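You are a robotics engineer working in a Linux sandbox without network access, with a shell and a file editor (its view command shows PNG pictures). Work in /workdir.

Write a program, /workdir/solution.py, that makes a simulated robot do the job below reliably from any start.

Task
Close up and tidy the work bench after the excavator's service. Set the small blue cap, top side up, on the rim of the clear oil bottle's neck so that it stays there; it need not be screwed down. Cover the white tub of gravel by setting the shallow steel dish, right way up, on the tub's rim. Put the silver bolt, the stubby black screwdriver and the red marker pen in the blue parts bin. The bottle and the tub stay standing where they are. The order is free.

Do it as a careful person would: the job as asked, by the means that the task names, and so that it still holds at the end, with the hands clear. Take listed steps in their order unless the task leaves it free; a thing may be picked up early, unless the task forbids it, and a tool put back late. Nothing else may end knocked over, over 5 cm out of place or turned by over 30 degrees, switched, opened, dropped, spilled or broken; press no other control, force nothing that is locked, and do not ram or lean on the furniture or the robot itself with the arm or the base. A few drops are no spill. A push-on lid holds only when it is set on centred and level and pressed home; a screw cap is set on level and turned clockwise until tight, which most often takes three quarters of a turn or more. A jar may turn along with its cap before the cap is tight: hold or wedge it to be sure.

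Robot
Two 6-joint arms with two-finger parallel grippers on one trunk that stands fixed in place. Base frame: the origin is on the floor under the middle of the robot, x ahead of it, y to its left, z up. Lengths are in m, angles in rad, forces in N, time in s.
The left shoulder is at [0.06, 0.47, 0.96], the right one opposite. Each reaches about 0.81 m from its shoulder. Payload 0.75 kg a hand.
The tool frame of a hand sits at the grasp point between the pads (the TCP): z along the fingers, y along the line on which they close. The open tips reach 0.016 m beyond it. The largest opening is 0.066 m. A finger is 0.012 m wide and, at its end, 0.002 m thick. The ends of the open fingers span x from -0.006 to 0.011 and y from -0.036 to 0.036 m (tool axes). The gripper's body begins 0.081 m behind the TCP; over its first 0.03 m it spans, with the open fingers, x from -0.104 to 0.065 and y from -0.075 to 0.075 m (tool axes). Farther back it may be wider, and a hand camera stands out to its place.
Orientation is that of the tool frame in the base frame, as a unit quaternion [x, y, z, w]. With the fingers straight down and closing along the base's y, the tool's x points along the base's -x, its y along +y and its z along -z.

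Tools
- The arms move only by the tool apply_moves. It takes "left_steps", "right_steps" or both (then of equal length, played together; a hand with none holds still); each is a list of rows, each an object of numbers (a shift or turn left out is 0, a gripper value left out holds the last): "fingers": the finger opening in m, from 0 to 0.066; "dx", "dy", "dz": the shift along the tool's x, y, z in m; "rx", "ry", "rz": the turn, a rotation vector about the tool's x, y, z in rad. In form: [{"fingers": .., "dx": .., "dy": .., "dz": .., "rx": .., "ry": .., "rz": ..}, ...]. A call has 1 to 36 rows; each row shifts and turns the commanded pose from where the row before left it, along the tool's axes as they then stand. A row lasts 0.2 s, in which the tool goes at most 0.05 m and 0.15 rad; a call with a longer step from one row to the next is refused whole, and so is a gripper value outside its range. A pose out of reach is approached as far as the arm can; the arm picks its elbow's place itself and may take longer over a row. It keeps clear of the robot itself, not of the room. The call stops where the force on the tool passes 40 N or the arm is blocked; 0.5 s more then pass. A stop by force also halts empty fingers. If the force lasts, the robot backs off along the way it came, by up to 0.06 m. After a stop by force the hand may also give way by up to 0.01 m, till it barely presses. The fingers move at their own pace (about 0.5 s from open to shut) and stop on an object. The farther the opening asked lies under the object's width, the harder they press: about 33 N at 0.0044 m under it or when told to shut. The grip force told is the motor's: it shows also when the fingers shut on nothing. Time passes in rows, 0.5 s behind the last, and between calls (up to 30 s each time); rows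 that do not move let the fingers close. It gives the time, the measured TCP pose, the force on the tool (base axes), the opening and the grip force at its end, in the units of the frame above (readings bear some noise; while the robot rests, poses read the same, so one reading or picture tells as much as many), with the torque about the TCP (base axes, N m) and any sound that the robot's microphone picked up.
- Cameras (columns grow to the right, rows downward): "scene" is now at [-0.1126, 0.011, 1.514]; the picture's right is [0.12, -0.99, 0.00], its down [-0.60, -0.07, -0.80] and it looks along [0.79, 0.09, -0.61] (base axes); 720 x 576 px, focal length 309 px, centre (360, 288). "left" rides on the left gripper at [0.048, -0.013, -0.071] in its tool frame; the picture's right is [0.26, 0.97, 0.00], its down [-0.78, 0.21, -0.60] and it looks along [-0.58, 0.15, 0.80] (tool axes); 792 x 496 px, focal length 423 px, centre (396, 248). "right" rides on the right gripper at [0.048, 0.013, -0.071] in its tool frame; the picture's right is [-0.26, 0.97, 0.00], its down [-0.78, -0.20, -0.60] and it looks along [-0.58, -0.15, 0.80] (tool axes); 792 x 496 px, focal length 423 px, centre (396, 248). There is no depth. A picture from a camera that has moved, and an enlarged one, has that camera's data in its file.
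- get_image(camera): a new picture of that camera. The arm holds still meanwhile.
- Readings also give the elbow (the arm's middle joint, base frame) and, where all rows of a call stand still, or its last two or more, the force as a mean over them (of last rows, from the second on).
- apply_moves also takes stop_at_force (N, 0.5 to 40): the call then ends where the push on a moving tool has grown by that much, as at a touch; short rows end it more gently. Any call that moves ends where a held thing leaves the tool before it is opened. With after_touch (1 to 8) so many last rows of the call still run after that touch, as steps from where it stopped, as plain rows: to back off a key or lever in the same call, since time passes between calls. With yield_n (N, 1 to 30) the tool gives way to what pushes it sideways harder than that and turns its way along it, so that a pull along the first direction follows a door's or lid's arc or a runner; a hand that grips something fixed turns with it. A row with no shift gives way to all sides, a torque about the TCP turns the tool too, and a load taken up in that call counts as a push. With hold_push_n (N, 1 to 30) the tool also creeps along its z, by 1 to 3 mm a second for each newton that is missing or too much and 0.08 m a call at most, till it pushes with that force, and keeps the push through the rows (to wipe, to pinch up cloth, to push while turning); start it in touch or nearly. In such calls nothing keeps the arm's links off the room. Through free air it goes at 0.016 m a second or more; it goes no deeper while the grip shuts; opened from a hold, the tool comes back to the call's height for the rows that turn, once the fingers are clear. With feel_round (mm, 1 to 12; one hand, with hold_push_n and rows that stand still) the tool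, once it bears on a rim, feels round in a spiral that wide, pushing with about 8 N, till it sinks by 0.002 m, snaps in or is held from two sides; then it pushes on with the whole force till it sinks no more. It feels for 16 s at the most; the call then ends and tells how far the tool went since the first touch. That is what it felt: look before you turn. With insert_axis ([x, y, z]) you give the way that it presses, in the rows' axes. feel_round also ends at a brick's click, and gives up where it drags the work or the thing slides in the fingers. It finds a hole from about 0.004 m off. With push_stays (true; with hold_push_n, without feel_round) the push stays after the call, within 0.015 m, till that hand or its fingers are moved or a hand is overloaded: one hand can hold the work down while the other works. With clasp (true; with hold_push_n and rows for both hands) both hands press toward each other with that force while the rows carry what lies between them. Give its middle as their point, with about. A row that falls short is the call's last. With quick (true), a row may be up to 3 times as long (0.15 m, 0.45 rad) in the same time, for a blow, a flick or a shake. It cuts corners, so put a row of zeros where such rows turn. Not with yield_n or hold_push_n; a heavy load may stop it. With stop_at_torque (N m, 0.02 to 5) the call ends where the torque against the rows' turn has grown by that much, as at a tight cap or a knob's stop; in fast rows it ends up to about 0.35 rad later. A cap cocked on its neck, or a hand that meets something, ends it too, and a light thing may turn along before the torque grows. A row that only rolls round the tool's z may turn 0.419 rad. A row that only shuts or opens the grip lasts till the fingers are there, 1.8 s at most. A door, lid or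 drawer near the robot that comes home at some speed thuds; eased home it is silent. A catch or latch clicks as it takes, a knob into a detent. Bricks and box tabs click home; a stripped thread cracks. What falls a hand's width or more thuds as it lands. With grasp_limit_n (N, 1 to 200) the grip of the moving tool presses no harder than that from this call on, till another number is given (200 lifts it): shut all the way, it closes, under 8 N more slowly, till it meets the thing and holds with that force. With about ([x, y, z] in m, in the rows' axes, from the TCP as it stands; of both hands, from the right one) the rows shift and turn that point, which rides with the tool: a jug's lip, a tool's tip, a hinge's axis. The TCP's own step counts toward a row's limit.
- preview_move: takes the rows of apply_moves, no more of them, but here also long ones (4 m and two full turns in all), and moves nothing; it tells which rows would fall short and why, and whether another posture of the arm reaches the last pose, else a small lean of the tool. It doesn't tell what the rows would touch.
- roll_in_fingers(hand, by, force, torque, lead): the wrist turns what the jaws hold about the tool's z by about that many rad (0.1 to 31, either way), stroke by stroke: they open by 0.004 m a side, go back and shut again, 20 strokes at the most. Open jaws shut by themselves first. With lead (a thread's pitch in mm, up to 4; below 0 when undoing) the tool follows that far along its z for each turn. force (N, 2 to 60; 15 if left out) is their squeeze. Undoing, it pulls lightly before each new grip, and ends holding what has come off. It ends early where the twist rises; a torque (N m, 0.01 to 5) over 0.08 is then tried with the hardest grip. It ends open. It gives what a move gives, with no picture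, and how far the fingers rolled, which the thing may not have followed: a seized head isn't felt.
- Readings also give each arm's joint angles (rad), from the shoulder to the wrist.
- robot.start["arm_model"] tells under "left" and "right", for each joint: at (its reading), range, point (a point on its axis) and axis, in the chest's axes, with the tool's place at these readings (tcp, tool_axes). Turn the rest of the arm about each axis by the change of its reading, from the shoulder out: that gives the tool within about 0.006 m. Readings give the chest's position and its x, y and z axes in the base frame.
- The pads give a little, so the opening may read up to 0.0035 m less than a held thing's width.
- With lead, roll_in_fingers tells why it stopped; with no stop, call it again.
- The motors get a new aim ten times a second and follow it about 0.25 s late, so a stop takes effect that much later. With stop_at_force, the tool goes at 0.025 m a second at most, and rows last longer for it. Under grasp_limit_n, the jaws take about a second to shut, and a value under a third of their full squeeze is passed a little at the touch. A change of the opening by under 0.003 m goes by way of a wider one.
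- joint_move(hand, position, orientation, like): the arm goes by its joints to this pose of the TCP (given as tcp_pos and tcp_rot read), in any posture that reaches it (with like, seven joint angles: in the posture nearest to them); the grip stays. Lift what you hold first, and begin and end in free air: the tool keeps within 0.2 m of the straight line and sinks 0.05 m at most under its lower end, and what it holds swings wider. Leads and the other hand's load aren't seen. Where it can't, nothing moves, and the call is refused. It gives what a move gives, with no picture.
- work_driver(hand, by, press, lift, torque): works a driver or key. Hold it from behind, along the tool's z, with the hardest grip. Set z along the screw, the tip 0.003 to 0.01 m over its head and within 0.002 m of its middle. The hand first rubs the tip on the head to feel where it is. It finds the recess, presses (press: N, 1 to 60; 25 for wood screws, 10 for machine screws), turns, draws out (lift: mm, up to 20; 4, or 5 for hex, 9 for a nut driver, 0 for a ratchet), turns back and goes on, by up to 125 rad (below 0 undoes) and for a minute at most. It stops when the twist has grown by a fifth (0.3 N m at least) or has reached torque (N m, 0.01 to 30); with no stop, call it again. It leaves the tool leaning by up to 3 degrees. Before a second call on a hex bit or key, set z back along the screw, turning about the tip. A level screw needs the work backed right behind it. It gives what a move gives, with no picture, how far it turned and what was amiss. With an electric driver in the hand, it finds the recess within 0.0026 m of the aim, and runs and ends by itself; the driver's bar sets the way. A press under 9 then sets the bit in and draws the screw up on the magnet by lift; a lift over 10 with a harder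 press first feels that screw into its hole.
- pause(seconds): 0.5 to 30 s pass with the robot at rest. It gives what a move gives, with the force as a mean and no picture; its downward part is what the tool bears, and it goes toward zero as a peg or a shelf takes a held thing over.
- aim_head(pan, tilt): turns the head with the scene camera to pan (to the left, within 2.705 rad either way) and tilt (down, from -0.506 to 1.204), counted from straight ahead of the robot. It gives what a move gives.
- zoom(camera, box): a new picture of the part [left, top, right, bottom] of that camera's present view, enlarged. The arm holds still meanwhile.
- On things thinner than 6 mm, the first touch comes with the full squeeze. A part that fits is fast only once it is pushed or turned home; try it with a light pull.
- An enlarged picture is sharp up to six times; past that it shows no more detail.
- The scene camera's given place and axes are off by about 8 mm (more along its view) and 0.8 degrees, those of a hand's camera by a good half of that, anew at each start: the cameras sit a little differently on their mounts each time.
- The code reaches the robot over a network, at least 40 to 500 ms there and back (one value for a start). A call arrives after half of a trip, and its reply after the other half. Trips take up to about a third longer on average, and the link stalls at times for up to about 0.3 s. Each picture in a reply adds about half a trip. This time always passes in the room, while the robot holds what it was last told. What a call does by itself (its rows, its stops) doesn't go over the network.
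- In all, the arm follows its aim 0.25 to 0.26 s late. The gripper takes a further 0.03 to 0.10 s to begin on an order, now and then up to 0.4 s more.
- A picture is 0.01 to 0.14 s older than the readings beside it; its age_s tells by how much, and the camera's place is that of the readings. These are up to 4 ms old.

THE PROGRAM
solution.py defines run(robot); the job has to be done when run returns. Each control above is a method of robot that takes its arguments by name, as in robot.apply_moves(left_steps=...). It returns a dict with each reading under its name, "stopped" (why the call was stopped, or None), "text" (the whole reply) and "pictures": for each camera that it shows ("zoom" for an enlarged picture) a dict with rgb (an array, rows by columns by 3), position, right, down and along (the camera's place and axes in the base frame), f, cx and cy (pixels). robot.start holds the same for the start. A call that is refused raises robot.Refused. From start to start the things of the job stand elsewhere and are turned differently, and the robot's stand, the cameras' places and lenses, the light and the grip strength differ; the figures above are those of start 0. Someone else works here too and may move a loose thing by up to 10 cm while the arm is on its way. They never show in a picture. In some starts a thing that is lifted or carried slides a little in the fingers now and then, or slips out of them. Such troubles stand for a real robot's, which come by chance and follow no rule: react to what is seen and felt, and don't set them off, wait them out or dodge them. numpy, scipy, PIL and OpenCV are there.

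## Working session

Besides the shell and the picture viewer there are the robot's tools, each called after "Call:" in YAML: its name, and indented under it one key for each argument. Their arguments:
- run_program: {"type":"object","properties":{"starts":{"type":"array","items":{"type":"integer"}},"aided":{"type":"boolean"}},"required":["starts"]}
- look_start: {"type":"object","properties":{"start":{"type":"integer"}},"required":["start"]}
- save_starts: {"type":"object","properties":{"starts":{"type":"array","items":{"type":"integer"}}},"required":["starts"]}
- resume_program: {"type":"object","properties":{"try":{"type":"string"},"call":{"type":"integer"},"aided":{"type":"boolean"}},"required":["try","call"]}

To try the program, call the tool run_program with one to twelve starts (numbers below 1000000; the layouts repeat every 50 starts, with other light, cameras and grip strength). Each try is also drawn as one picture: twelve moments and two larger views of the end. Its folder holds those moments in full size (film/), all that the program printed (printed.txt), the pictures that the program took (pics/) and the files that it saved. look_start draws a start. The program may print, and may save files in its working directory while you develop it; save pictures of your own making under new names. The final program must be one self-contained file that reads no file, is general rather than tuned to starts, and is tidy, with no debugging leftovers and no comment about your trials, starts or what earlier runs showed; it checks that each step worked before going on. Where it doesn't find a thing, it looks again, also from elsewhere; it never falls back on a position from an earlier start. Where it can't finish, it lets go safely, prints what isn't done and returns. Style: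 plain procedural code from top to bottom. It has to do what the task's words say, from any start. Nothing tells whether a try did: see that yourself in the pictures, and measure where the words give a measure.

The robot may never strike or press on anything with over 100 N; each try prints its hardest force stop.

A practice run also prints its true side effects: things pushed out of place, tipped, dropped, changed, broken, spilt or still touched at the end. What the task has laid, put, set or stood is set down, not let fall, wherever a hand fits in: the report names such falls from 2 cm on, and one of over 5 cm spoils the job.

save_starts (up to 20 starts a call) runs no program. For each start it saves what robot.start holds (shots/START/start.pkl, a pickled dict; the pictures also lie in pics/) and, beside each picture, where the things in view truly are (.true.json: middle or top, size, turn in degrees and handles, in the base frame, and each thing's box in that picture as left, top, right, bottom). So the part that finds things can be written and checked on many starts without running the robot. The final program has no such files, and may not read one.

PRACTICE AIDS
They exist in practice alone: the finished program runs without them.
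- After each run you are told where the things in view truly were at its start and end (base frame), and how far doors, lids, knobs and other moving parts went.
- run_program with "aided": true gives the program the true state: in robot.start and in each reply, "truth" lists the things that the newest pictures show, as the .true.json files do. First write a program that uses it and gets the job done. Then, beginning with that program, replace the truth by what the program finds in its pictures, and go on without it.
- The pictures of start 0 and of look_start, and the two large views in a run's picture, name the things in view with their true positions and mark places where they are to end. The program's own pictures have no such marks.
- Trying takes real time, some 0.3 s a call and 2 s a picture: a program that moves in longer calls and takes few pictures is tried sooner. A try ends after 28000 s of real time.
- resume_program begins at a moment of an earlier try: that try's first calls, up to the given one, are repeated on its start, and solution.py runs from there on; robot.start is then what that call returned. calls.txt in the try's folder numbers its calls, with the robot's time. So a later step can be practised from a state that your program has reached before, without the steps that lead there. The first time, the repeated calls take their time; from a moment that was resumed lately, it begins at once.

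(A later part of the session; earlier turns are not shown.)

Call:
run_program:
  starts: [79,80,81,82,83,84,85,86,87,88,89,102]
  aided: true

```text
start 79: the program ran to its end; ended at 565 s after 323 calls; force stops 0; side effects: none; picture: runs/023_start79/film.png
truly, at the start (base frame, m): lid middle [0.54, -0.4, 0.908], turned -90.0 degrees; bottle of hydraulic oil middle [0.447, -0.356, 0.994], turned 113.0 degrees; steel parts dish middle [0.62, 0.06, 0.921], turned -90.0 degrees; tub of model gravel middle [0.594, -0.213, 0.943], turned 115.0 degrees; marker pen middle [0.456, 0.46, 0.909], turned -67.0 degrees; parts bin middle [0.604, 0.263, 0.962], turned -100.0 degrees; stubby screwdriver middle [0.385, 0.152, 0.916], turned 178.0 degrees; bolt middle [0.412, 0.014, 0.909], turned 59.0 degrees; kitchen scale tare button middle [0.634, 0.455, 0.919], slid to -0.0 (shut 0.0, open 0.002)
truly, at the end (base frame, m): lid middle [0.447, -0.356, 1.086], turned -168.0 degrees; bottle of hydraulic oil middle [0.447, -0.356, 0.994], turned 113.0 degrees; steel parts dish middle [0.597, -0.214, 0.996], turned -114.0 degrees; tub of model gravel middle [0.594, -0.213, 0.943], turned 115.0 degrees; marker pen middle [0.64, 0.256, 0.913], turned -63.0 degrees; parts bin middle [0.604, 0.263, 0.962], turned -100.0 degrees; stubby screwdriver middle [0.589, 0.269, 0.92], turned 99.0 degrees
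truly, parts that move: kitchen scale tare button slides from 0 (shut) to 2 (open) mm: -0 at the start, -0 to -0 on the way, -0 at the end; left bench drawer slides from 0 (shut) to 340 (open) mm: 0 at the start, 0 to 0 on the way, 0 at the end; charger start key slides from 0 (shut) to 2 (open) mm: -0 at the start, -0 to -0 on the way, -0 at the end; right bench drawer slides from 0 (shut) to 340 (open) mm: 0 at the start, 0 to 0 on the way, 0 at the end; oil flow dial turns from -120 (shut) to 120 (open) degrees: 0 at the start, 0 to 0 on the way, 0 at the end; transmitter power switch slides from -12 (shut) to 0 (open) mm: -0 at the start, -0 to -0 on the way, -0 at the end; right stick turns from 0 (shut) to 25 (open) degrees: 0 at the start, 0 to 0 on the way, 0 at the end; right stick sideways turns from 0 (shut) to 25 (open) degrees: -0 at the start, -0 to -0 on the way, -0 at the end
All done.

start 80: the program ran to its end; ended at 470 s after 326 calls; force stops 0; side effects: none; picture: runs/023_start80/film.png
truly, at the start (base frame, m): lid middle [0.54, -0.35, 0.908], turned -90.0 degrees; bottle of hydraulic oil middle [0.45, -0.316, 0.994], turned 3.0 degrees; steel parts dish middle [0.618, 0.119, 0.921], turned 169.0 degrees; tub of model gravel middle [0.554, -0.156, 0.943], turned -153.0 degrees; marker pen middle [0.461, 0.521, 0.909], turned 175.0 degrees; parts bin middle [0.587, 0.328, 0.962], turned 90.0 degrees; stubby screwdriver middle [0.446, 0.177, 0.916], turned -179.0 degrees; bolt middle [0.416, 0.102, 0.909], turned -52.0 degrees; kitchen scale tare button middle [0.634, 0.505, 0.919], slid to -0.0 (shut 0.0, open 0.002); left bench drawer middle [0.518, 0.365, 0.789], slid to 0.0 (shut 0.0, open 0.34)
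truly, at the end (base frame, m): lid middle [0.451, -0.315, 1.086], turned -169.0 degrees; bottle of hydraulic oil middle [0.451, -0.315, 0.994], turned 3.0 degrees; steel parts dish middle [0.553, -0.155, 0.996], turned 125.0 degrees; tub of model gravel middle [0.554, -0.156, 0.943], turned -153.0 degrees; parts bin middle [0.587, 0.328, 0.962], turned 90.0 degrees; bolt middle [0.656, 0.327, 0.913], turned -64.0 degrees
truly, parts that move: kitchen scale tare button slides from 0 (shut) to 2 (open) mm: -0 at the start, -0 to -0 on the way, -0 at the end; left bench drawer slides from 0 (shut) to 340 (open) mm: 0 at the start, 0 to 0 on the way, 0 at the end; charger start key slides from 0 (shut) to 2 (open) mm: -0 at the start, -0 to -0 on the way, -0 at the end; right bench drawer slides from 0 (shut) to 340 (open) mm: 0 at the start, 0 to 0 on the way, 0 at the end; oil flow dial turns from -120 (shut) to 120 (open) degrees: 0 at the start, 0 to 0 on the way, 0 at the end; transmitter power switch slides from -12 (shut) to 0 (open) mm: -0 at the start, -0 to -0 on the way, -0 at the end; right stick turns from 0 (shut) to 25 (open) degrees: 0 at the start, 0 to 0 on the way, 0 at the end; right stick sideways turns from 0 (shut) to 25 (open) degrees: -0 at the start, -0 to -0 on the way, -0 at the end
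All done.

start 81: the program ran to its end; ended at 442 s after 293 calls; force stops 0; side effects: none; picture: runs/023_start81/film.png
truly, at the start (base frame, m): lid middle [0.49, -0.35, 0.908], turned -90.0 degrees; bottle of hydraulic oil middle [0.412, -0.234, 0.994], turned 1.0 degrees; steel parts dish middle [0.558, 0.11, 0.921], turned -160.0 degrees; tub of model gravel middle [0.491, -0.087, 0.943], turned -73.0 degrees; marker pen middle [0.356, 0.545, 0.909], turned 26.0 degrees; parts bin middle [0.435, 0.365, 0.962], turned 100.0 degrees; stubby screwdriver middle [0.378, 0.166, 0.916], turned 81.0 degrees; bolt middle [0.394, 0.056, 0.909], turned 158.0 degrees; kitchen scale tare button middle [0.584, 0.505, 0.919], slid to -0.0 (shut 0.0, open 0.002); left bench drawer middle [0.468, 0.365, 0.789], slid to 0.0 (shut 0.0, open 0.34)
truly, at the end (base frame, m): lid middle [0.417, -0.235, 1.086], turned -98.0 degrees; bottle of hydraulic oil middle [0.417, -0.235, 0.994], turned 1.0 degrees; steel parts dish middle [0.493, -0.082, 0.996], turned 128.0 degrees; tub of model gravel middle [0.491, -0.087, 0.943], turned -73.0 degrees; marker pen middle [0.483, 0.374, 0.913], turned 65.0 degrees; parts bin middle [0.435, 0.365, 0.962], turned 100.0 degrees; stubby screwdriver middle [0.424, 0.365, 0.92], turned -89.0 degrees; bolt middle [0.522, 0.349, 0.911], turned 86.0 degrees; left bench drawer middle [0.468, 0.365, 0.789], slid to 0.0 (shut 0.0, open 0.34)
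truly, parts that move: kitchen scale tare button slides from 0 (shut) to 2 (open) mm: -0 at the start, -0 to -0 on the way, -0 at the end; left bench drawer slides from 0 (shut) to 340 (open) mm: 0 at the start, 0 to 0 on the way, 0 at the end; charger start key slides from 0 (shut) to 2 (open) mm: -0 at the start, -0 to -0 on the way, -0 at the end; oil flow dial turns from -120 (shut) to 120 (open) degrees: 0 at the start, 0 to 0 on the way, 0 at the end; transmitter power switch slides from -12 (shut) to 0 (open) mm: -0 at the start, -0 to -0 on the way, -0 at the end; right stick turns from 0 (shut) to 25 (open) degrees: 0 at the start, 0 to 0 on the way, 0 at the end; right bench drawer slides from 0 (shut) to 340 (open) mm: 0 at the start, 0 to 0 on the way, 0 at the end; right stick sideways turns from 0 (shut) to 25 (open) degrees: -0 at the start, -0 to -0 on the way, -0 at the end
All done.

start 82: the program ran to its end; ended at 514 s after 328 calls; force stops 0; side effects: none; picture: runs/023_start82/film.png
truly, at the start (base frame, m): lid middle [0.59, -0.4, 0.908], turned -90.0 degrees; bottle of hydraulic oil middle [0.489, -0.346, 0.994], turned 156.0 degrees; steel parts dish middle [0.68, 0.07, 0.921], turned 76.0 degrees; tub of model gravel middle [0.542, -0.146, 0.943], turned -1.0 degrees; marker pen middle [0.52, 0.47, 0.909], turned -16.0 degrees; parts bin middle [0.521, 0.301, 0.962], turned 69.0 degrees; stubby screwdriver middle [0.426, 0.097, 0.916], turned -101.0 degrees; bolt middle [0.482, -0.013, 0.909], turned 43.0 degrees
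truly, at the end (base frame, m): lid middle [0.49, -0.348, 1.086], turned -173.0 degrees; bottle of hydraulic oil middle [0.49, -0.348, 0.994], turned 157.0 degrees; steel parts dish middle [0.541, -0.145, 0.996], turned -1.0 degrees; tub of model gravel middle [0.542, -0.146, 0.943], turned -1.0 degrees; marker pen middle [0.54, 0.298, 0.913], turned -77.0 degrees; parts bin middle [0.521, 0.301, 0.962], turned 69.0 degrees
truly, parts that move: kitchen scale tare button slides from 0 (shut) to 2 (open) mm: -0 at the start, -0 to -0 on the way, -0 at the end; left bench drawer slides from 0 (shut) to 340 (open) mm: 0 at the start, 0 to 0 on the way, 0 at the end; charger start key slides from 0 (shut) to 2 (open) mm: -0 at the start, -0 to -0 on the way, -0 at the end; right bench drawer slides from 0 (shut) to 340 (open) mm: 0 at the start, 0 to 0 on the way, 0 at the end; oil flow dial turns from -120 (shut) to 120 (open) degrees: 0 at the start, 0 to 0 on the way, 0 at the end; right stick sideways turns from 0 (shut) to 25 (open) degrees: -0 at the start, -0 to -0 on the way, -0 at the end; right stick turns from 0 (shut) to 25 (open) degrees: 0 at the start, 0 to 0 on the way, 0 at the end; left stick sideways turns from 0 (shut) to 25 (open) degrees: -0 at the start, -0 to -0 on the way, -0 at the end
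All done.

start 83: the program ran to its end; ended at 628 s after 396 calls; force stops 0; side effects: none; picture: runs/023_start83/film.png
truly, at the start (base frame, m): lid middle [0.54, -0.4, 0.908], turned -90.0 degrees; bottle of hydraulic oil middle [0.495, -0.218, 0.994], turned 172.0 degrees; steel parts dish middle [0.62, 0.06, 0.921], turned -90.0 degrees; tub of model gravel middle [0.54, -0.1, 0.943], turned -90.0 degrees; marker pen middle [0.489, 0.442, 0.909], turned -124.0 degrees; parts bin middle [0.624, 0.252, 0.962], turned 91.0 degrees; stubby screwdriver middle [0.482, 0.1, 0.916], turned -112.0 degrees; bolt middle [0.438, -0.067, 0.909], turned -136.0 degrees; kitchen scale tare button middle [0.634, 0.455, 0.919], slid to -0.0 (shut 0.0, open 0.002)
truly, at the end (base frame, m): lid middle [0.506, -0.232, 1.086], turned -73.0 degrees; bottle of hydraulic oil middle [0.506, -0.232, 0.994], turned 172.0 degrees; steel parts dish middle [0.539, -0.099, 0.996], turned -138.0 degrees; tub of model gravel middle [0.54, -0.1, 0.943], turned -90.0 degrees; parts bin middle [0.623, 0.251, 0.962], turned 91.0 degrees; stubby screwdriver middle [0.655, 0.259, 0.926], turned -113.0 degrees; bolt middle [0.709, 0.227, 0.913], turned -69.0 degrees
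truly, parts that move: kitchen scale tare button slides from 0 (shut) to 2 (open) mm: -0 at the start, -0 to -0 on the way, -0 at the end; left bench drawer slides from 0 (shut) to 340 (open) mm: 0 at the start, 0 to 0 on the way, 0 at the end; charger start key slides from 0 (shut) to 2 (open) mm: -0 at the start, -0 to -0 on the way, -0 at the end; right bench drawer slides from 0 (shut) to 340 (open) mm: 0 at the start, 0 to 0 on the way, 0 at the end; oil flow dial turns from -120 (shut) to 120 (open) degrees: 0 at the start, 0 to 0 on the way, 0 at the end; transmitter power switch slides from -12 (shut) to 0 (open) mm: -0 at the start, -0 to -0 on the way, -0 at the end; right stick sideways turns from 0 (shut) to 25 (open) degrees: -0 at the start, -0 to -0 on the way, -0 at the end; right stick turns from 0 (shut) to 25 (open) degrees: 0 at the start, 0 to 0 on the way, 0 at the end
Starting over: the marker is not where it was.
All done.

start 84: the program ran to its end; ended at 408 s after 286 calls; force stops 0; side effects: none; picture: runs/023_start84/film.png
truly, at the start (base frame, m): lid middle [0.49, -0.35, 0.908], turned -90.0 degrees; bottle of hydraulic oil middle [0.346, -0.19, 0.994], turned -163.0 degrees; steel parts dish middle [0.566, -0.019, 0.921], turned 156.0 degrees; tub of model gravel middle [0.374, -0.038, 0.943], turned 32.0 degrees; marker pen middle [0.412, 0.491, 0.909], turned -148.0 degrees; parts bin middle [0.538, 0.323, 0.962], turned 95.0 degrees; stubby screwdriver middle [0.359, 0.143, 0.916], turned -116.0 degrees; bolt middle [0.39, 0.07, 0.909], turned 0.0 degrees
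truly, at the end (base frame, m): lid middle [0.349, -0.191, 1.086], turned -60.0 degrees; bottle of hydraulic oil middle [0.349, -0.191, 0.994], turned -162.0 degrees; steel parts dish middle [0.374, -0.035, 0.996], turned 157.0 degrees; tub of model gravel middle [0.374, -0.038, 0.943], turned 32.0 degrees; parts bin middle [0.538, 0.323, 0.962], turned 95.0 degrees; stubby screwdriver middle [0.582, 0.324, 0.92], turned -93.0 degrees; left bench drawer middle [0.468, 0.365, 0.789], slid to 0.0 (shut 0.0, open 0.34)
truly, parts that move: kitchen scale tare button slides from 0 (shut) to 2 (open) mm: -0 at the start, -0 to -0 on the way, -0 at the end; left bench drawer slides from 0 (shut) to 340 (open) mm: 0 at the start, 0 to 0 on the way, 0 at the end; charger start key slides from 0 (shut) to 2 (open) mm: -0 at the start, -0 to -0 on the way, -0 at the end; oil flow dial turns from -120 (shut) to 120 (open) degrees: 0 at the start, 0 to 0 on the way, 0 at the end; transmitter power switch slides from -12 (shut) to 0 (open) mm: -0 at the start, -0 to -0 on the way, -0 at the end; right stick turns from 0 (shut) to 25 (open) degrees: 0 at the start, 0 to 0 on the way, 0 at the end; right bench drawer slides from 0 (shut) to 340 (open) mm: 0 at the start, 0 to 0 on the way, 0 at the end; right stick sideways turns from 0 (shut) to 25 (open) degrees: -0 at the start, -0 to -0 on the way, -0 at the end
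All done.

start 85: the program ran to its end; ended at 431 s after 285 calls; force stops 0; side effects: none; picture: runs/023_start85/film.png
truly, at the start (base frame, m): lid middle [0.49, -0.45, 0.908], turned -90.0 degrees; bottle of hydraulic oil middle [0.56, -0.308, 0.994], turned 166.0 degrees; steel parts dish middle [0.57, 0.01, 0.921], turned -90.0 degrees; tub of model gravel middle [0.535, -0.163, 0.943], turned -160.0 degrees; marker pen middle [0.51, 0.412, 0.909], turned 105.0 degrees; parts bin middle [0.425, 0.254, 0.962], turned 91.0 degrees; stubby screwdriver middle [0.424, 0.047, 0.916], turned 119.0 degrees; bolt middle [0.338, -0.07, 0.909], turned -30.0 degrees; kitchen scale tare button middle [0.584, 0.405, 0.919], slid to -0.0 (shut 0.0, open 0.002); right bench drawer middle [0.468, -0.32, 0.789], slid to 0.0 (shut 0.0, open 0.34); kitchen scale middle [0.67, 0.46, 0.909], turned -90.0 degrees
truly, at the end (base frame, m): lid middle [0.56, -0.308, 1.086], turned -75.0 degrees; bottle of hydraulic oil middle [0.56, -0.308, 0.994], turned 166.0 degrees; steel parts dish middle [0.534, -0.162, 0.996], turned -85.0 degrees; tub of model gravel middle [0.535, -0.163, 0.943], turned -160.0 degrees; marker pen middle [0.406, 0.253, 0.913], turned -50.0 degrees; parts bin middle [0.425, 0.254, 0.962], turned 91.0 degrees; stubby screwdriver middle [0.46, 0.258, 0.92], turned -92.0 degrees; bolt middle [0.501, 0.226, 0.911], turned 88.0 degrees
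truly, parts that move: kitchen scale tare button slides from 0 (shut) to 2 (open) mm: -0 at the start, -0 to -0 on the way, -0 at the end; right bench drawer slides from 0 (shut) to 340 (open) mm: 0 at the start, 0 to 0 on the way, 0 at the end; left bench drawer slides from 0 (shut) to 340 (open) mm: 0 at the start, 0 to 0 on the way, 0 at the end; charger start key slides from 0 (shut) to 2 (open) mm: -0 at the start, -0 to -0 on the way, -0 at the end; oil flow dial turns from -120 (shut) to 120 (open) degrees: 0 at the start, 0 to 0 on the way, 0 at the end; transmitter power switch slides from -12 (shut) to 0 (open) mm: -0 at the start, -0 to -0 on the way, -0 at the end; right stick sideways turns from 0 (shut) to 25 (open) degrees: -0 at the start, -0 to -0 on the way, -0 at the end; right stick turns from 0 (shut) to 25 (open) degrees: 0 at the start, 0 to 0 on the way, 0 at the end
All done.

start 86: the program ran to its end; ended at 410 s after 273 calls; force stops 0; side effects: none; picture: runs/023_start86/film.png
truly, at the start (base frame, m): lid middle [0.59, -0.4, 0.908], turned -90.0 degrees; bottle of hydraulic oil middle [0.511, -0.216, 0.994], turned 168.0 degrees; steel parts dish middle [0.67, 0.06, 0.921], turned -90.0 degrees; tub of model gravel middle [0.487, -0.08, 0.943], turned -155.0 degrees; marker pen middle [0.569, 0.519, 0.909], turned 171.0 degrees; parts bin middle [0.639, 0.315, 0.962], turned 89.0 degrees; stubby screwdriver middle [0.427, 0.151, 0.916], turned -118.0 degrees; bolt middle [0.511, 0.101, 0.909], turned -52.0 degrees
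truly, at the end (base frame, m): lid middle [0.511, -0.216, 1.086], turned -68.0 degrees; bottle of hydraulic oil middle [0.511, -0.216, 0.994], turned 168.0 degrees; steel parts dish middle [0.487, -0.076, 0.996], turned -105.0 degrees; tub of model gravel middle [0.487, -0.08, 0.943], turned -155.0 degrees; parts bin middle [0.639, 0.315, 0.962], turned 89.0 degrees; stubby screwdriver middle [0.652, 0.32, 0.926], turned -117.0 degrees; bolt middle [0.708, 0.296, 0.913], turned -64.0 degrees
truly, parts that move: kitchen scale tare button slides from 0 (shut) to 2 (open) mm: -0 at the start, -0 to -0 on the way, -0 at the end; left bench drawer slides from 0 (shut) to 340 (open) mm: 0 at the start, 0 to 0 on the way, 0 at the end; charger start key slides from 0 (shut) to 2 (open) mm: -0 at the start, -0 to -0 on the way, -0 at the end; right bench drawer slides from 0 (shut) to 340 (open) mm: 0 at the start, 0 to 0 on the way, 0 at the end; oil flow dial turns from -120 (shut) to 120 (open) degrees: 0 at the start, 0 to 0 on the way, 0 at the end; transmitter power switch slides from -12 (shut) to 0 (open) mm: -0 at the start, -0 to -0 on the way, -0 at the end; right stick sideways turns from 0 (shut) to 25 (open) degrees: -0 at the start, -0 to -0 on the way, -0 at the end; right stick turns from 0 (shut) to 25 (open) degrees: 0 at the start, 0 to 0 on the way, 0 at the end
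All done.

start 87: the program ran to its end; ended at 503 s after 319 calls; force stops 0; side effects: stubby screwdriver was dropped, not set down; stubby screwdriver was let fall 16 cm into its place; picture: runs/023_start87/film.png
truly, at the start (base frame, m): lid middle [0.54, -0.5, 0.908], turned -90.0 degrees; bottle of hydraulic oil middle [0.459, -0.496, 0.994], turned 58.0 degrees; steel parts dish middle [0.62, -0.04, 0.921], turned -90.0 degrees; tub of model gravel middle [0.41, -0.221, 0.943], turned -119.0 degrees; marker pen middle [0.495, 0.35, 0.909], turned 20.0 degrees; parts bin middle [0.517, 0.215, 0.962], turned 96.0 degrees; stubby screwdriver middle [0.506, -0.04, 0.916], turned 88.0 degrees; bolt middle [0.48, 0.034, 0.909], turned 176.0 degrees; kitchen scale tare button middle [0.634, 0.355, 0.919], slid to -0.0 (shut 0.0, open 0.002)
truly, at the end (base frame, m): lid middle [0.459, -0.496, 1.086], turned 29.0 degrees; bottle of hydraulic oil middle [0.459, -0.496, 0.994], turned 58.0 degrees; steel parts dish middle [0.405, -0.22, 0.996], turned 176.0 degrees; tub of model gravel middle [0.41, -0.221, 0.943], turned -119.0 degrees; marker pen middle [0.583, 0.219, 0.914], turned 60.0 degrees; parts bin middle [0.517, 0.215, 0.962], turned 96.0 degrees; stubby screwdriver middle [0.471, 0.151, 0.918], turned -163.0 degrees; bolt middle [0.546, 0.241, 0.913], turned -106.0 degrees; kitchen scale tare button middle [0.634, 0.355, 0.919], slid to -0.0 (shut 0.0, open 0.002)
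truly, parts that move: kitchen scale tare button slides from 0 (shut) to 2 (open) mm: -0 at the start, -0 to -0 on the way, -0 at the end; left bench drawer slides from 0 (shut) to 340 (open) mm: 0 at the start, 0 to 0 on the way, 0 at the end; charger start key slides from 0 (shut) to 2 (open) mm: -0 at the start, -0 to -0 on the way, -0 at the end; right bench drawer slides from 0 (shut) to 340 (open) mm: 0 at the start, 0 to 0 on the way, 0 at the end; oil flow dial turns from -120 (shut) to 120 (open) degrees: 0 at the start, 0 to 0 on the way, 0 at the end; right stick sideways turns from 0 (shut) to 25 (open) degrees: -0 at the start, -0 to -0 on the way, -0 at the end
Starting over: the marker is not where it was.
Starting over: the screwdriver has slipped out of the fingers.
All done.

start 88: the program ran to its end; ended at 514 s after 322 calls; force stops 1, the hardest at 40 N; side effects: bolt was let fall 3 cm into its place; picture: runs/023_start88/film.png
truly, at the start (base frame, m): lid middle [0.59, -0.35, 0.908], turned -90.0 degrees; bottle of hydraulic oil middle [0.676, -0.28, 0.994], turned -9.0 degrees; steel parts dish middle [0.67, 0.11, 0.921], turned -90.0 degrees; tub of model gravel middle [0.497, -0.117, 0.943], turned -102.0 degrees; marker pen middle [0.539, 0.505, 0.909], turned -5.0 degrees; parts bin middle [0.674, 0.333, 0.962], turned 112.0 degrees; stubby screwdriver middle [0.45, 0.284, 0.916], turned -64.0 degrees; bolt middle [0.52, 0.082, 0.909], turned 21.0 degrees
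truly, at the end (base frame, m): lid middle [0.676, -0.28, 1.086], turned -60.0 degrees; bottle of hydraulic oil middle [0.676, -0.28, 0.994], turned -9.0 degrees; steel parts dish middle [0.492, -0.109, 0.996], turned -109.0 degrees; tub of model gravel middle [0.496, -0.115, 0.943], turned -102.0 degrees; parts bin middle [0.674, 0.333, 0.962], turned 111.0 degrees; stubby screwdriver middle [0.713, 0.349, 0.918], turned 129.0 degrees
truly, parts that move: kitchen scale tare button slides from 0 (shut) to 2 (open) mm: -0 at the start, -0 to -0 on the way, -0 at the end; left bench drawer slides from 0 (shut) to 340 (open) mm: 0 at the start, 0 to 0 on the way, 0 at the end; charger start key slides from 0 (shut) to 2 (open) mm: -0 at the start, -0 to -0 on the way, -0 at the end; right bench drawer slides from 0 (shut) to 340 (open) mm: 0 at the start, 0 to 0 on the way, 0 at the end; oil flow dial turns from -120 (shut) to 120 (open) degrees: 0 at the start, 0 to 0 on the way, 0 at the end; transmitter power switch slides from -12 (shut) to 0 (open) mm: -0 at the start, -0 to -0 on the way, -0 at the end; right stick sideways turns from 0 (shut) to 25 (open) degrees: -0 at the start, -0 to -0 on the way, -0 at the end; right stick turns from 0 (shut) to 25 (open) degrees: 0 at the start, 0 to 0 on the way, 0 at the end
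All done.

start 89: the program ran to its end; ended at 538 s after 287 calls; force stops 0; side effects: none; picture: runs/023_start89/film.png
truly, at the start (base frame, m): lid middle [0.54, -0.4, 0.908], turned -90.0 degrees; bottle of hydraulic oil middle [0.441, -0.349, 0.994], turned -110.0 degrees; steel parts dish middle [0.62, 0.06, 0.921], turned -90.0 degrees; tub of model gravel middle [0.444, -0.093, 0.943], turned -161.0 degrees; marker pen middle [0.503, 0.444, 0.909], turned -47.0 degrees; parts bin middle [0.467, 0.277, 0.962], turned 81.0 degrees; stubby screwdriver middle [0.404, 0.104, 0.916], turned -172.0 degrees; bolt middle [0.505, 0.034, 0.909], turned 117.0 degrees; kitchen scale tare button middle [0.634, 0.455, 0.919], slid to -0.0 (shut 0.0, open 0.002)
truly, at the end (base frame, m): lid middle [0.442, -0.35, 1.086], turned -164.0 degrees; bottle of hydraulic oil middle [0.442, -0.35, 0.994], turned -110.0 degrees; steel parts dish middle [0.44, -0.09, 0.996], turned -139.0 degrees; tub of model gravel middle [0.444, -0.093, 0.943], turned -160.0 degrees; marker pen middle [0.503, 0.276, 0.913], turned 46.0 degrees; parts bin middle [0.467, 0.277, 0.962], turned 81.0 degrees; stubby screwdriver middle [0.452, 0.276, 0.92], turned -99.0 degrees
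truly, parts that move: kitchen scale tare button slides from 0 (shut) to 2 (open) mm: -0 at the start, -0 to -0 on the way, -0 at the end; left bench drawer slides from 0 (shut) to 340 (open) mm: 0 at the start, 0 to 0 on the way, 0 at the end; charger start key slides from 0 (shut) to 2 (open) mm: -0 at the start, -0 to -0 on the way, -0 at the end; right bench drawer slides from 0 (shut) to 340 (open) mm: 0 at the start, 0 to 0 on the way, 0 at the end; oil flow dial turns from -120 (shut) to 120 (open) degrees: 0 at the start, 0 to 0 on the way, 0 at the end; transmitter power switch slides from -12 (shut) to 0 (open) mm: -0 at the start, -0 to -0 on the way, -0 at the end; right stick turns from 0 (shut) to 25 (open) degrees: 0 at the start, 0 to 0 on the way, 0 at the end; right stick sideways turns from 0 (shut) to 25 (open) degrees: -0 at the start, -0 to -0 on the way, -0 at the end
All done.

start 102: the program ran to its end; ended at 506 s after 301 calls; force stops 0; side effects: marker pen was let fall 3 cm into its place; picture: runs/023_start102/film.png
truly, at the start (base frame, m): lid middle [0.54, -0.5, 0.908], turned -90.0 degrees; bottle of hydraulic oil middle [0.405, -0.352, 0.994], turned -82.0 degrees; steel parts dish middle [0.62, -0.04, 0.921], turned -90.0 degrees; tub of model gravel middle [0.515, -0.214, 0.943], turned 100.0 degrees; marker pen middle [0.381, 0.328, 0.909], turned -110.0 degrees; parts bin middle [0.67, 0.18, 0.962], turned -5.0 degrees; stubby screwdriver middle [0.423, 0.043, 0.916], turned 178.0 degrees; bolt middle [0.401, -0.139, 0.909], turned 128.0 degrees; kitchen scale tare button middle [0.634, 0.355, 0.919], slid to -0.0 (shut 0.0, open 0.002)
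truly, at the end (base frame, m): lid middle [0.406, -0.352, 1.086], turned -66.0 degrees; bottle of hydraulic oil middle [0.406, -0.352, 0.994], turned -81.0 degrees; steel parts dish middle [0.515, -0.212, 0.996], turned -101.0 degrees; tub of model gravel middle [0.515, -0.214, 0.943], turned 100.0 degrees; marker pen middle [0.669, 0.202, 0.912], turned -7.0 degrees; parts bin middle [0.668, 0.181, 0.962], turned -5.0 degrees; stubby screwdriver middle [0.688, 0.161, 0.92], turned -173.0 degrees; bolt middle [0.711, 0.214, 0.911], turned 175.0 degrees; kitchen scale tare button middle [0.634, 0.355, 0.919], slid to -0.0 (shut 0.0, open 0.002)
truly, parts that move: kitchen scale tare button slides from 0 (shut) to 2 (open) mm: -0 at the start, -0 to -0 on the way, -0 at the end; left bench drawer slides from 0 (shut) to 340 (open) mm: 0 at the start, 0 to 0 on the way, 0 at the end; right bench drawer slides from 0 (shut) to 340 (open) mm: 0 at the start, 0 to 0 on the way, 0 at the end; oil flow dial turns from -120 (shut) to 120 (open) degrees: 0 at the start, 0 to 0 on the way, 0 at the end; right stick sideways turns from 0 (shut) to 25 (open) degrees: -0 at the start, -0 to -0 on the way, -0 at the end
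Starting over: the marker is not where it was.
All done.
```

```bash
cd /workdir && ls runs/023_start87 && cat dev/notes.sh && grep -n "" runs/023_start87/trace.txt | sed -n 1,400p | grep -nE "screwdriver|Starting" | cut -c1-220 | head -40
```

```text
cal.pkl
calls.txt
film
film.png
log.pkl
pics
printed.txt
solution.py
states.pkl
trace.txt
#!/bin/bash
# noteworthy lines of runs
for d in runs/$1*; do echo "== $d"; grep -E "!!|Trying|Starting|Left for|Stopped|Not done|miss [0-9]|GONE|NOT FOUND|Traceback|Error|^PLAN.* (bench|[1-9][0-9]+\.[0-9] \[)|load .* False| gap 0.000" $(ls $d/trace.txt $d/printed.txt 2>/dev/null | tail -1) | grep -v "^ *[0-9]* find [a-z]* 0 " | sed -E 's/ T\[.*//; s/\(the readings.*//' | cut -c1-${2:-130}; done
6:6:    42 find screwdriver 1 None err [ 1.9  4.7 -2.3] yaw -3 tilt 9/0 0.62/1.00/0.7* | 0.44/1.00/0.5 | 0.42/1.00/0.4
12:12:Starting over: the marker is not where it was.
37:37:PLAN 101 screwdriver left bin 8.0 [ 0.16  0.37 -0.28 -0.99 -0.02 -0.01 -0.01 -1.68  0.34 -0.26  0.01  0.  ] T[screwdriver 0.506 -0.040 0.916 yaw 88 tilt 0 @101]
38:38:   105 expect screwdriver left sc 0.78 sh 0.72 there err [ 0.7  6.9 -1.4] yaw 1 tilt 4/0
39:39:   108 expect screwdriver left sc 0.73 sh 0.72 there err [ 1.1  6.2 -1.7] yaw 1 tilt 5/0
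41:41:   115 lower left -1.8 T[screwdriver 0.506 -0.040 0.916 yaw 88 tilt 0 @115] 
43:43:   118 expect screwdriver left sc 0.67 sh 0.68 there err [ 1.1  5.6 -1.2] yaw 2 tilt 4/0
44:44:   121 lower left 4.6 T[screwdriver 0.506 -0.040 0.916 yaw 88 tilt 0 @121] 
45:45:   123 held screwdriver err [-1.4  5.2 -2.8] yaw -1 tilt 8/4 gap 0.0318
48:48:   125 gap 0.0 T[screwdriver 0.471 0.151 0.918 yaw -163 tilt 78 @125]
49:49:Starting over: the screwdriver has slipped out of the fingers.
50:50:   127 let go T[screwdriver 0.471 0.151 0.918 yaw -163 tilt 78 @127] T[bin 0.517 0.215 0.962 yaw 96 tilt 0 @127]
51:51:   137 find screwdriver 1 None NOT FOUND T[screwdriver 0.471 0.151 0.918 yaw -163 tilt 78 @137] 0.42/1.00/0.5 | 0.42/1.00/0.4 | 0.41/1.00/0.6
52:52:   137 find screwdriver 0  NOT FOUND T[screwdriver 0.471 0.151 0.918 yaw -163 tilt 78 @137] 
53:53:   137 survey ['marker'] missing ['screwdriver'] cpu 58 MB 512 t 241.5
56:56:   140 find screwdriver 1 left err [-1.3  8.9  4.8] yaw -13 tilt 8/78 0.75/1.00/0.0* | 0.63/1.00/0.0 | 0.56/0.93/0.0
57:57:   150 survey ['marker', 'screwdriver'] missing [] cpu 63 MB 512 t 260.3
78:78:   190 find screwdriver 1 left err [-1.6  7.3 -0.3] yaw -6 tilt 9/78 0.77/1.00/0.0* | 0.77/1.00/0.0* | 0.72/1.00/0.0*
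80:80:   199 survey ['marker', 'screwdriver', 'bolt'] missing [] cpu 76 MB 512 t 335.0
99:99:   248 survey ['marker', 'screwdriver', 'bolt', 'dish'] missing [] cpu 85 MB 512 t 405.2
133:133:   319 survey ['marker', 'screwdriver', 'bolt', 'dish', 'cap'] missing [] cpu 95 MB 512 t 499.8
```

View /workdir/runs/023_start87/film.png

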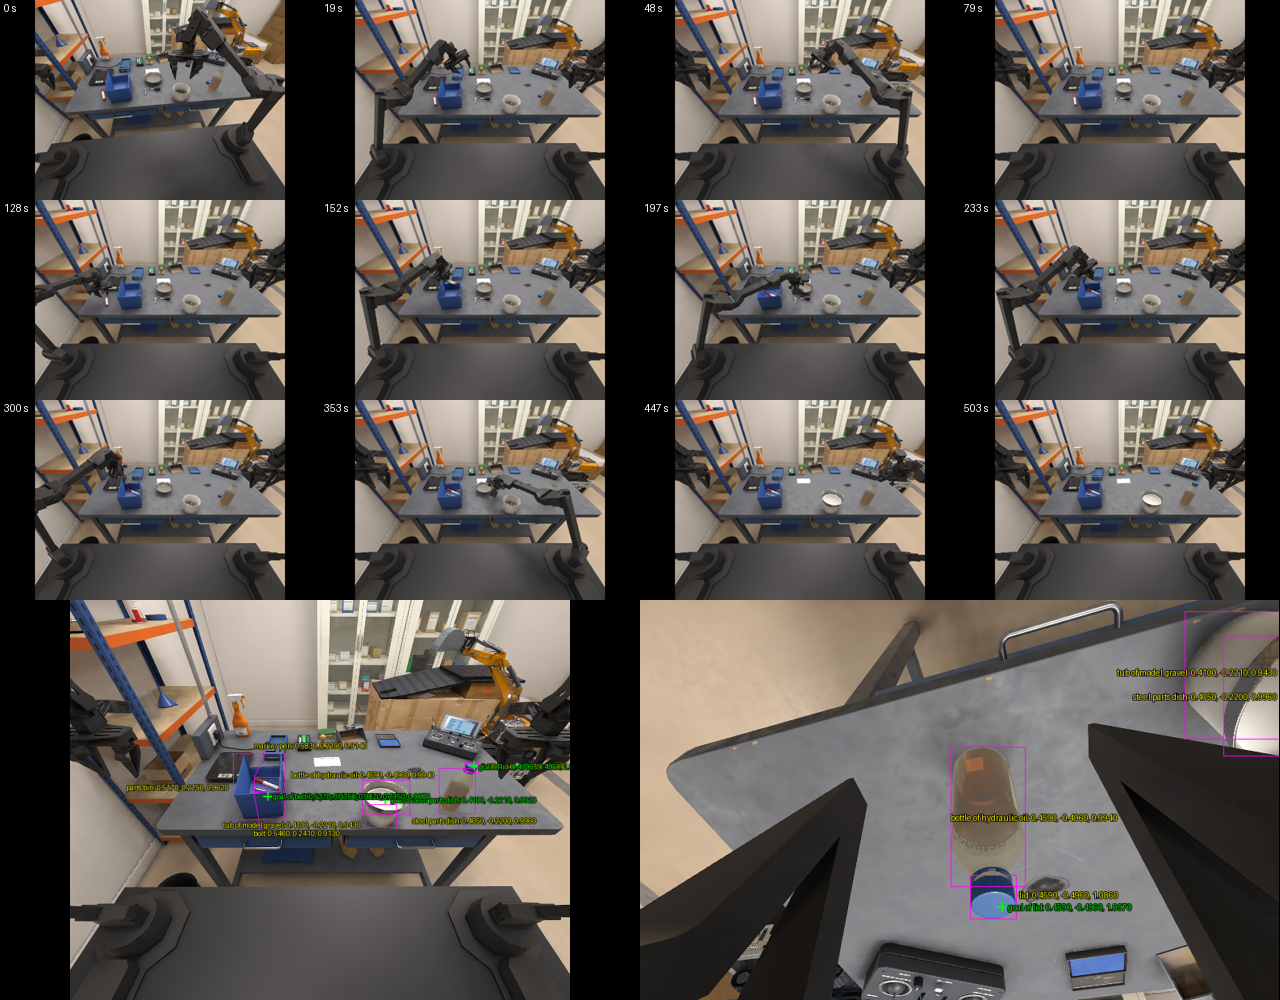

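```bash
cd /workdir && sed -n 121,129p runs/023_start87/calls.txt | cut -c1-260; sed -n 44,50p runs/023_start87/trace.txt | cut -c1-250; cat dev/jt.py | head -30; python3 dev/jt.py 023_start87/ left 121 128
```

```text
121 221.3 s apply_moves
122 222.9 s apply_moves
123 224.9 s apply_moves
124 228.4 s apply_moves
125 233.3 s apply_moves
126 235.7 s apply_moves
127 237.5 s apply_moves
128 240.3 s apply_moves
129 241.5 s apply_moves
   121 lower left 4.6 T[screwdriver 0.506 -0.040 0.916 yaw 88 tilt 0 @121] 
   123 held screwdriver err [-1.4  5.2 -2.8] yaw -1 tilt 8/4 gap 0.0318
   123 placing [-0.027 -0.001 -1.664  0.216 -0.174  0.002] fall 3
   !! call 125 stopped in row 21 (left hand): the held thing left the tool; the commanded pose is now the measured one []
   125 gap 0.0 T[screwdriver 0.471 0.151 0.918 yaw -163 tilt 78 @125]
Starting over: the screwdriver has slipped out of the fingers.
   127 let go T[screwdriver 0.471 0.151 0.918 yaw -163 tilt 78 @127] T[bin 0.517 0.215 0.962 yaw 96 tilt 0 @127]
exec(open('/workdir/dev/lib.py').read())
def commands(L,h):
    """k -> (commanded joints, read joints)"""
    S=SimpleNamespace(reply=L[0][2]); T=tool_at(h,read_joints(S,h)); out={}
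    if length(T[:3,3]-[0.3,SHOULDER[h][1],1.158])<0.02: pass
    for k,(name,kw,e,last) in enumerate(L):
        if name=='apply_moves' and h+'_steps' in kw:
            for r in kw[h+'_steps']: T=T@frame([r.get(x,0) for x in('dx','dy','dz')],rotation([r.get(x,0) for x in('rx','ry','rz')]))
            S.reply=e; q=read_joints(S,h)
            if e['stopped'] and 'commanded pose is now' in e['stopped']: T=tool_at(h,q)
            out[k]=(solve_joints(h,T),q,len(kw[h+'_steps']))
    return out
if __name__=='__main__':
    L=load(sys.argv[1]); h=sys.argv[2]; a,b=int(sys.argv[3]),int(sys.argv[4]); prev=None
    for k,(c,q,n) in commands(L,h).items():
        if a<=k<=b: print(k,n,'dcmd',((c-prev[0])*1000).round(0).astype(int),'dq',((q-prev[1])*1000).round(0).astype(int),'lag',((q-c)*1000).round(0).astype(int),'q',q[1:5].round(2),'z %.1f'%(tool_at(h,q)[2,3]*1000),'F',L[k][2][h+'_ft_force'])
        prev=(c,q)
121 2 dcmd [0 3 0 0 0 0] dq [  0   1 -11   0   8   1] lag [ -4  -7  31   7 -13   1] q [0.96 0.54 0.07 1.08] z 933.9 F [-9.7, 12.6, 0.7]
122 3 dcmd [0 0 0 0 0 0] dq [ 0  0  0  1 -4 -2] lag [ -4  -7  30   8 -17  -1] q [0.96 0.54 0.07 1.07] z 934.2 F [8.5, -10.5, 8.0]
123 6 dcmd [   1 -103   -7    0    3    0] dq [  1 -34 -50   0  31   4] lag [ -5  62 -12   8  11   3] q [0.93 0.49 0.07 1.1 ] z 974.6 F [8.8, -11.5, -4.6]
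124 5 dcmd [   1 -116    3    0   -2    0] dq [   1 -124   19   -1   -7   -4] lag [-5 54  4  7  6 -1] q [0.8  0.51 0.07 1.1 ] z 1052.9 F [3.1, -5.0, -6.4]
125 26 dcmd [  291  -355   378   -48   469 -2104] dq [  296  -408   375   -55   463 -2103] lag [0 0 0 0 0 0] q [0.39 0.89 0.01 1.56] z 1108.9 F [-15.1, 10.9, -9.5]
126 3 dcmd [0 0 0 0 0 0] dq [ 0  2 -6 -3  7  0] lag [ 0  2 -6 -3  7  0] q [0.39 0.88 0.01 1.57] z 1109.7 F [-12.6, 8.5, -10.3]
127 5 dcmd [  -1 -100    1    0    0    0] dq [ -1 -70   9   4 -13   4] lag [ 0 32  2  0 -6  4] q [0.32 0.89 0.01 1.55] z 1143.1 F [2.3, -1.3, -6.6]
128 10 dcmd [ 573 -602  555   -3  451 1354] dq [ 582 -628  574  -16  426 1358] lag [  9   6  21 -13 -31   8] q [-0.3   1.46 -0.    1.98] z 1183.7 F [10.3, -0.5, 8.6]
```

```bash
cd /workdir && grep -l "slipped out" runs/*/printed.txt runs/*/trace.txt 2>/dev/null | sed 's/\/[a-z]*.txt//' | sort -u | while read d; do echo "$d: $(grep -h 'slipped out' $d/trace.txt $d/printed.txt 2>/dev/null | sort | uniq -c | tr '\n' ' ')"; done; ls runs | wc -l
```

```text
runs/012_start2:       1 Starting over: the dish has slipped out of the fingers.       1 Starting over: the screwdriver has slipped out of the fingers. 
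runs/013_start4:       1 Starting over: the dish has slipped out of the fingers. 
runs/013_start8:       1 Starting over: the dish has slipped out of the fingers. 
runs/015_start13:       2 Starting over: the screwdriver has slipped out of the fingers. 
runs/017_start13:       2 Starting over: the dish has slipped out of the fingers.       2 Starting over: the marker has slipped out of the fingers. 
runs/021_start64:       2 Starting over: the screwdriver has slipped out of the fingers. 
runs/023_start87:       2 Starting over: the screwdriver has slipped out of the fingers. 
119
```

```bash
cd /workdir && dev/notes.sh 023 | grep -vE "find (marker|cap) 1 None NOT|miss 1[0-9]$|load dish False"; echo; grep -n "PLAN.*cap" runs/023_start83/trace.txt | cut -c1-150; awk '/PLAN.*cap/{f=1} f' runs/023_start83/trace.txt | cut -c1-200 | head -90
```

```text
== runs/023_start102
PLAN 43 marker left bin 22.8 [ 0.47  0.36 -0.01  0.25  0.02 -0.01  0.    1.69 -0.21 -0.55  0.    0.  ]
PLAN 43 marker left bin 22.8 [ 0.47  0.36 -0.01  0.25  0.02 -0.01  0.    1.69 -0.21 -0.55  0.    0.  ]
    47 expect marker left sc 0.05 sh 0.88 GONE err [-54.9  53.5  -1. ] yaw -11 tilt 0/108
Starting over: the marker is not where it was.
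PLAN 58 marker left bin 24.4 [ 0.47  0.36 -0.01  0.25  0.02 -0.01  0.    1.69 -0.21 -0.55  0.    0.  ]
PLAN 58 screwdriver left bin 16.0 [ 0.13  0.14 -0.28  0.5  -0.03  0.03  0.02 -1.36  0.57  0.23  0.02  0.  ]
PLAN 58 screwdriver left bin 16.0 [ 0.13  0.14 -0.28  0.5  -0.03  0.03  0.02 -1.36  0.57  0.23  0.02  0.  ]
PLAN 111 bolt right bench 31.3 [-0.36  0.99 -0.34  0.47 -0.    0.42  0.   -1.55  0.    0.    0.    0.  ]
PLAN 209 marker left bin 24.5 [ 0.49  0.38 -0.    0.21  0.02 -0.01  0.    1.63 -0.15 -0.55  0.    0.  ]
PLAN 255 bolt left bin 24.7 [-0.42  0.96 -0.83  0.32 -0.01 -0.02  0.03 -1.53  0.06 -0.16  0.01  0.  ]
== runs/023_start79
PLAN 186 dish left bench 9.7 [ 0.19  0.63  0.56  1.    0.    0.47 -0.06 -0.23  0.    0.    0.    1.61]
== runs/023_start80
PLAN 180 dish left bench 9.0 [ 0.46  0.57 -0.06  1.    0.    0.46  0.01 -0.39  0.    0.    0.   -1.22]
== runs/023_start81
   217 miss 20
== runs/023_start82
PLAN 179 dish left bench 16.9 [ 0.68 -0.17  0.81 -0.85  0.    0.5   0.02 -0.74  0.    0.    0.   -1.83]
PLAN 179 dish left bench 16.9 [ 0.68 -0.17  0.81 -0.85  0.    0.5   0.02 -0.74  0.    0.    0.   -1.83]
== runs/023_start83
    47 expect marker left sc 0.12 sh 0.75 GONE err [-18.7 -79.3   0. ] yaw 6 tilt 0/0
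Starting over: the marker is not where it was.
PLAN 151 bolt right bench 11.8 [ 0.04  0.21 -0.57  0.14  0.    0.43  0.06 -2.03  0.    0.    0.    0.  ]
PLAN 241 dish left tub 13.9 [ 0.18  0.19  0.83  0.78  0.    0.    0.   -0.82  0.    0.    0.    0.  ]
PLAN 241 dish left tub 13.9 [ 0.18  0.19  0.83  0.78  0.    0.    0.   -0.82  0.    0.    0.    0.  ]
   375 on rim cap NOT FOUND False
== runs/023_start84
== runs/023_start85
== runs/023_start86
== runs/023_start87
    46 expect marker left sc 0.06 sh 0.79 GONE err [  3.  -62.7  -1. ] yaw -4 tilt 0/72
Starting over: the marker is not where it was.
   !! call 125 stopped in row 21 (left hand): the held thing left the tool; the commanded pose is now the measured one []
Starting over: the screwdriver has slipped out of the fingers.
   137 find screwdriver 1 None NOT FOUND
== runs/023_start88
   186 find bolt 1 left NOT FOUND
   195 find bolt 1 None NOT FOUND
   !! call 235 stopped in row 2 (left hand): the force on the tool passed its limit at 40 N 
== runs/023_start89

117:PLAN 290 cap right bottle 0.2 [ 0.05 -0.79 -0.26 -0.45  0.    0.    0.    0.37  0.    0.    0.    0.  ] T[cap 0.540 -0.400 0.908 yaw -90 tilt 0 @2
PLAN 290 cap right bottle 0.2 [ 0.05 -0.79 -0.26 -0.45  0.    0.    0.    0.37  0.    0.    0.    0.  ] T[cap 0.540 -0.400 0.908 yaw -90 tilt 0 @290]
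   294 expect cap right sc 0.80 sh 1.00 there err [3.8 0.7 0. ] yaw 0 tilt 0/0
   295 aim [0.9 0.7] above 31.5
   301 lower left -0.7 T[cap 0.540 -0.400 0.908 yaw -90 tilt 0 @301] 
   302 aim [0.8 0.1] above 5.2
   303 expect cap right sc 0.82 sh 1.00 there err [3.9 0.5 0. ] yaw 0 tilt 0/0
   306 lower left -0.8 T[cap 0.540 -0.400 0.908 yaw -90 tilt 0 @306] 
   309 load cap True sc 0.79 sh 1.00 err [2.9 0.3 0.8] yaw 0 tilt 1/0 gap 0.0325 [ 6.6  0.  16.8]
   312 load cap True sc 0.73 sh 1.00 err [3.2 0.2 0.6] yaw 0 tilt 5/6 gap 0.0325 [ 6.7 -0.2 16.8]
   313 expect bottle None sc 0.73 sh 1.00 there err [3.9 0.4 0. ] yaw 0 tilt 0/0
   314 aim [1.4 1.5] above 39.1
   319 lower left -1.2 T[cap 0.496 -0.215 1.102 yaw -69 tilt 3 @319] T[bottle 0.495 -0.218 0.994 yaw 172 tilt 0 @319]
   320 aim [0.2 0.3] above 4.8
   321 load cap True sc 0.76 sh 1.00 err [ 3.3 -0.2  0.8] yaw 0 tilt 1/2 gap 0.0325 [ 6.5 -0.  16.7]
   321 neck sc 0.89 sh 0.51 [-0.4 -0.5 -0.3]
   323 lower left -1.3 T[cap 0.494 -0.218 1.098 yaw -69 tilt 2 @323] T[bottle 0.495 -0.218 0.994 yaw 172 tilt 0 @323]
   324 aim [0.3 0.2] above 2.6
   325 load cap True sc 0.76 sh 1.00 err [ 3.2 -0.6  1.3] yaw 0 tilt 1/2 gap 0.0325 [ 6.5 -0.  16.7]
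   325 neck sc 0.88 sh 0.50 [-0.8 -0.8  0.5]
   325 lower left -2.2 T[cap 0.494 -0.218 1.097 yaw -69 tilt 2 @325] T[bottle 0.495 -0.218 0.994 yaw 172 tilt 0 @325]
   326 aim [ 0.3 -0.1] above 1.1
   332 lower left 5.9 T[cap 0.494 -0.218 1.095 yaw -69 tilt 2 @332] T[bottle 0.495 -0.218 0.994 yaw 172 tilt 0 @332]
   333 load cap True sc 0.74 sh 1.00 err [2.9 0.4 1. ] yaw 0 tilt 3/3 gap 0.0325 [ 6.3 -0.1 16.6]
   333 neck sc 0.89 sh 0.46 [ 1.3  0.1 -1.1]
   333 lower left -2.9 T[cap 0.495 -0.218 1.095 yaw -69 tilt 3 @333] T[bottle 0.496 -0.218 0.994 yaw 172 tilt 0 @333]
   338 aim [-0.   0.6] above -8.1
   339 load cap True sc 0.73 sh 1.00 err [ 3.2 -0.4  0.2] yaw 0 tilt 0/1 gap 0.0322 [ 6.1 -0.  16.6]
   339 neck sc 0.91 sh 0.23 [0.4 0.6 2.1]
   345 lower left -1.4 T[cap 0.494 -0.222 1.100 yaw -71 tilt 2 @345] T[bottle 0.499 -0.225 0.994 yaw 172 tilt 0 @345]
   346 aim [-0.3 -0.1] above 2.3
   347 load cap True sc 0.76 sh 1.00 err [ 3.7 -0.4  0.2] yaw 0 tilt 1/1 gap 0.0322 [ 6.1 -0.  16.6]
   347 neck sc 0.83 sh 0.45 [ 4.7 -7.5 -1.2]
   349 lower left -1.5 T[cap 0.494 -0.217 1.097 yaw -70 tilt 1 @349] T[bottle 0.499 -0.225 0.994 yaw 172 tilt 0 @349]
   354 aim [1.  0.7] above -0.6
   355 load cap True sc 0.75 sh 1.00 err [3.5 0.1 0.8] yaw 0 tilt 2/3 gap 0.0322 [ 6.4  0.2 16.2]
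   355 neck sc 0.89 sh 0.40 [ 4.7 -7.4 -1.2]
   362 lower left -3.5 T[cap 0.500 -0.225 1.094 yaw -73 tilt 6 @362] T[bottle 0.500 -0.225 0.994 yaw 172 tilt 0 @362]
   367 aim [-0.4 -0.3] above -1.7
   370 lower left -0.4 T[cap 0.498 -0.225 1.087 yaw -73 tilt 5 @370] T[bottle 0.499 -0.225 0.994 yaw 172 tilt 0 @370]
   372 let go T[cap 0.506 -0.232 1.086 yaw -73 tilt 0 @372] T[bottle 0.506 -0.232 0.994 yaw 172 tilt 0 @372]
   375 on rim cap NOT FOUND False T[cap 0.506 -0.232 1.086 yaw -73 tilt 0 @375] T[bottle 0.506 -0.232 0.994 yaw 172 tilt 0 @375]
   385 expect tub None sc 0.84 sh 0.28 hidden err [ 4.   0.5 -0.5] yaw 0 tilt 0/0
   385 find cap 1 None NOT FOUND T[cap 0.506 -0.232 1.086 yaw -73 tilt 0 @385] 0.31/1.00/0.0 | 0.30/1.00/0.2 | 0.28/1.00/0.1
   385 find cap 0  NOT FOUND T[cap 0.506 -0.232 1.086 yaw -73 tilt 0 @385] 
   385 survey ['marker', 'screwdriver', 'bolt', 'dish'] missing ['cap'] cpu 117 MB 528 t 609.6
   387 on rim cap err [ 3.7  1.1 -0.3] yaw 0 tilt 1/0 True T[cap 0.506 -0.232 1.086 yaw -73 tilt 0 @387] T[bottle 0.506 -0.232 0.994 yaw 172 tilt 0 @387]
   396 expect tub None sc 0.84 sh 0.28 hidden err [ 4.   0.5 -0.5] yaw 0 tilt 0/0
   396 survey ['marker', 'screwdriver', 'bolt', 'dish', 'cap'] missing [] cpu 122 MB 528 t 624.4
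All done.
```

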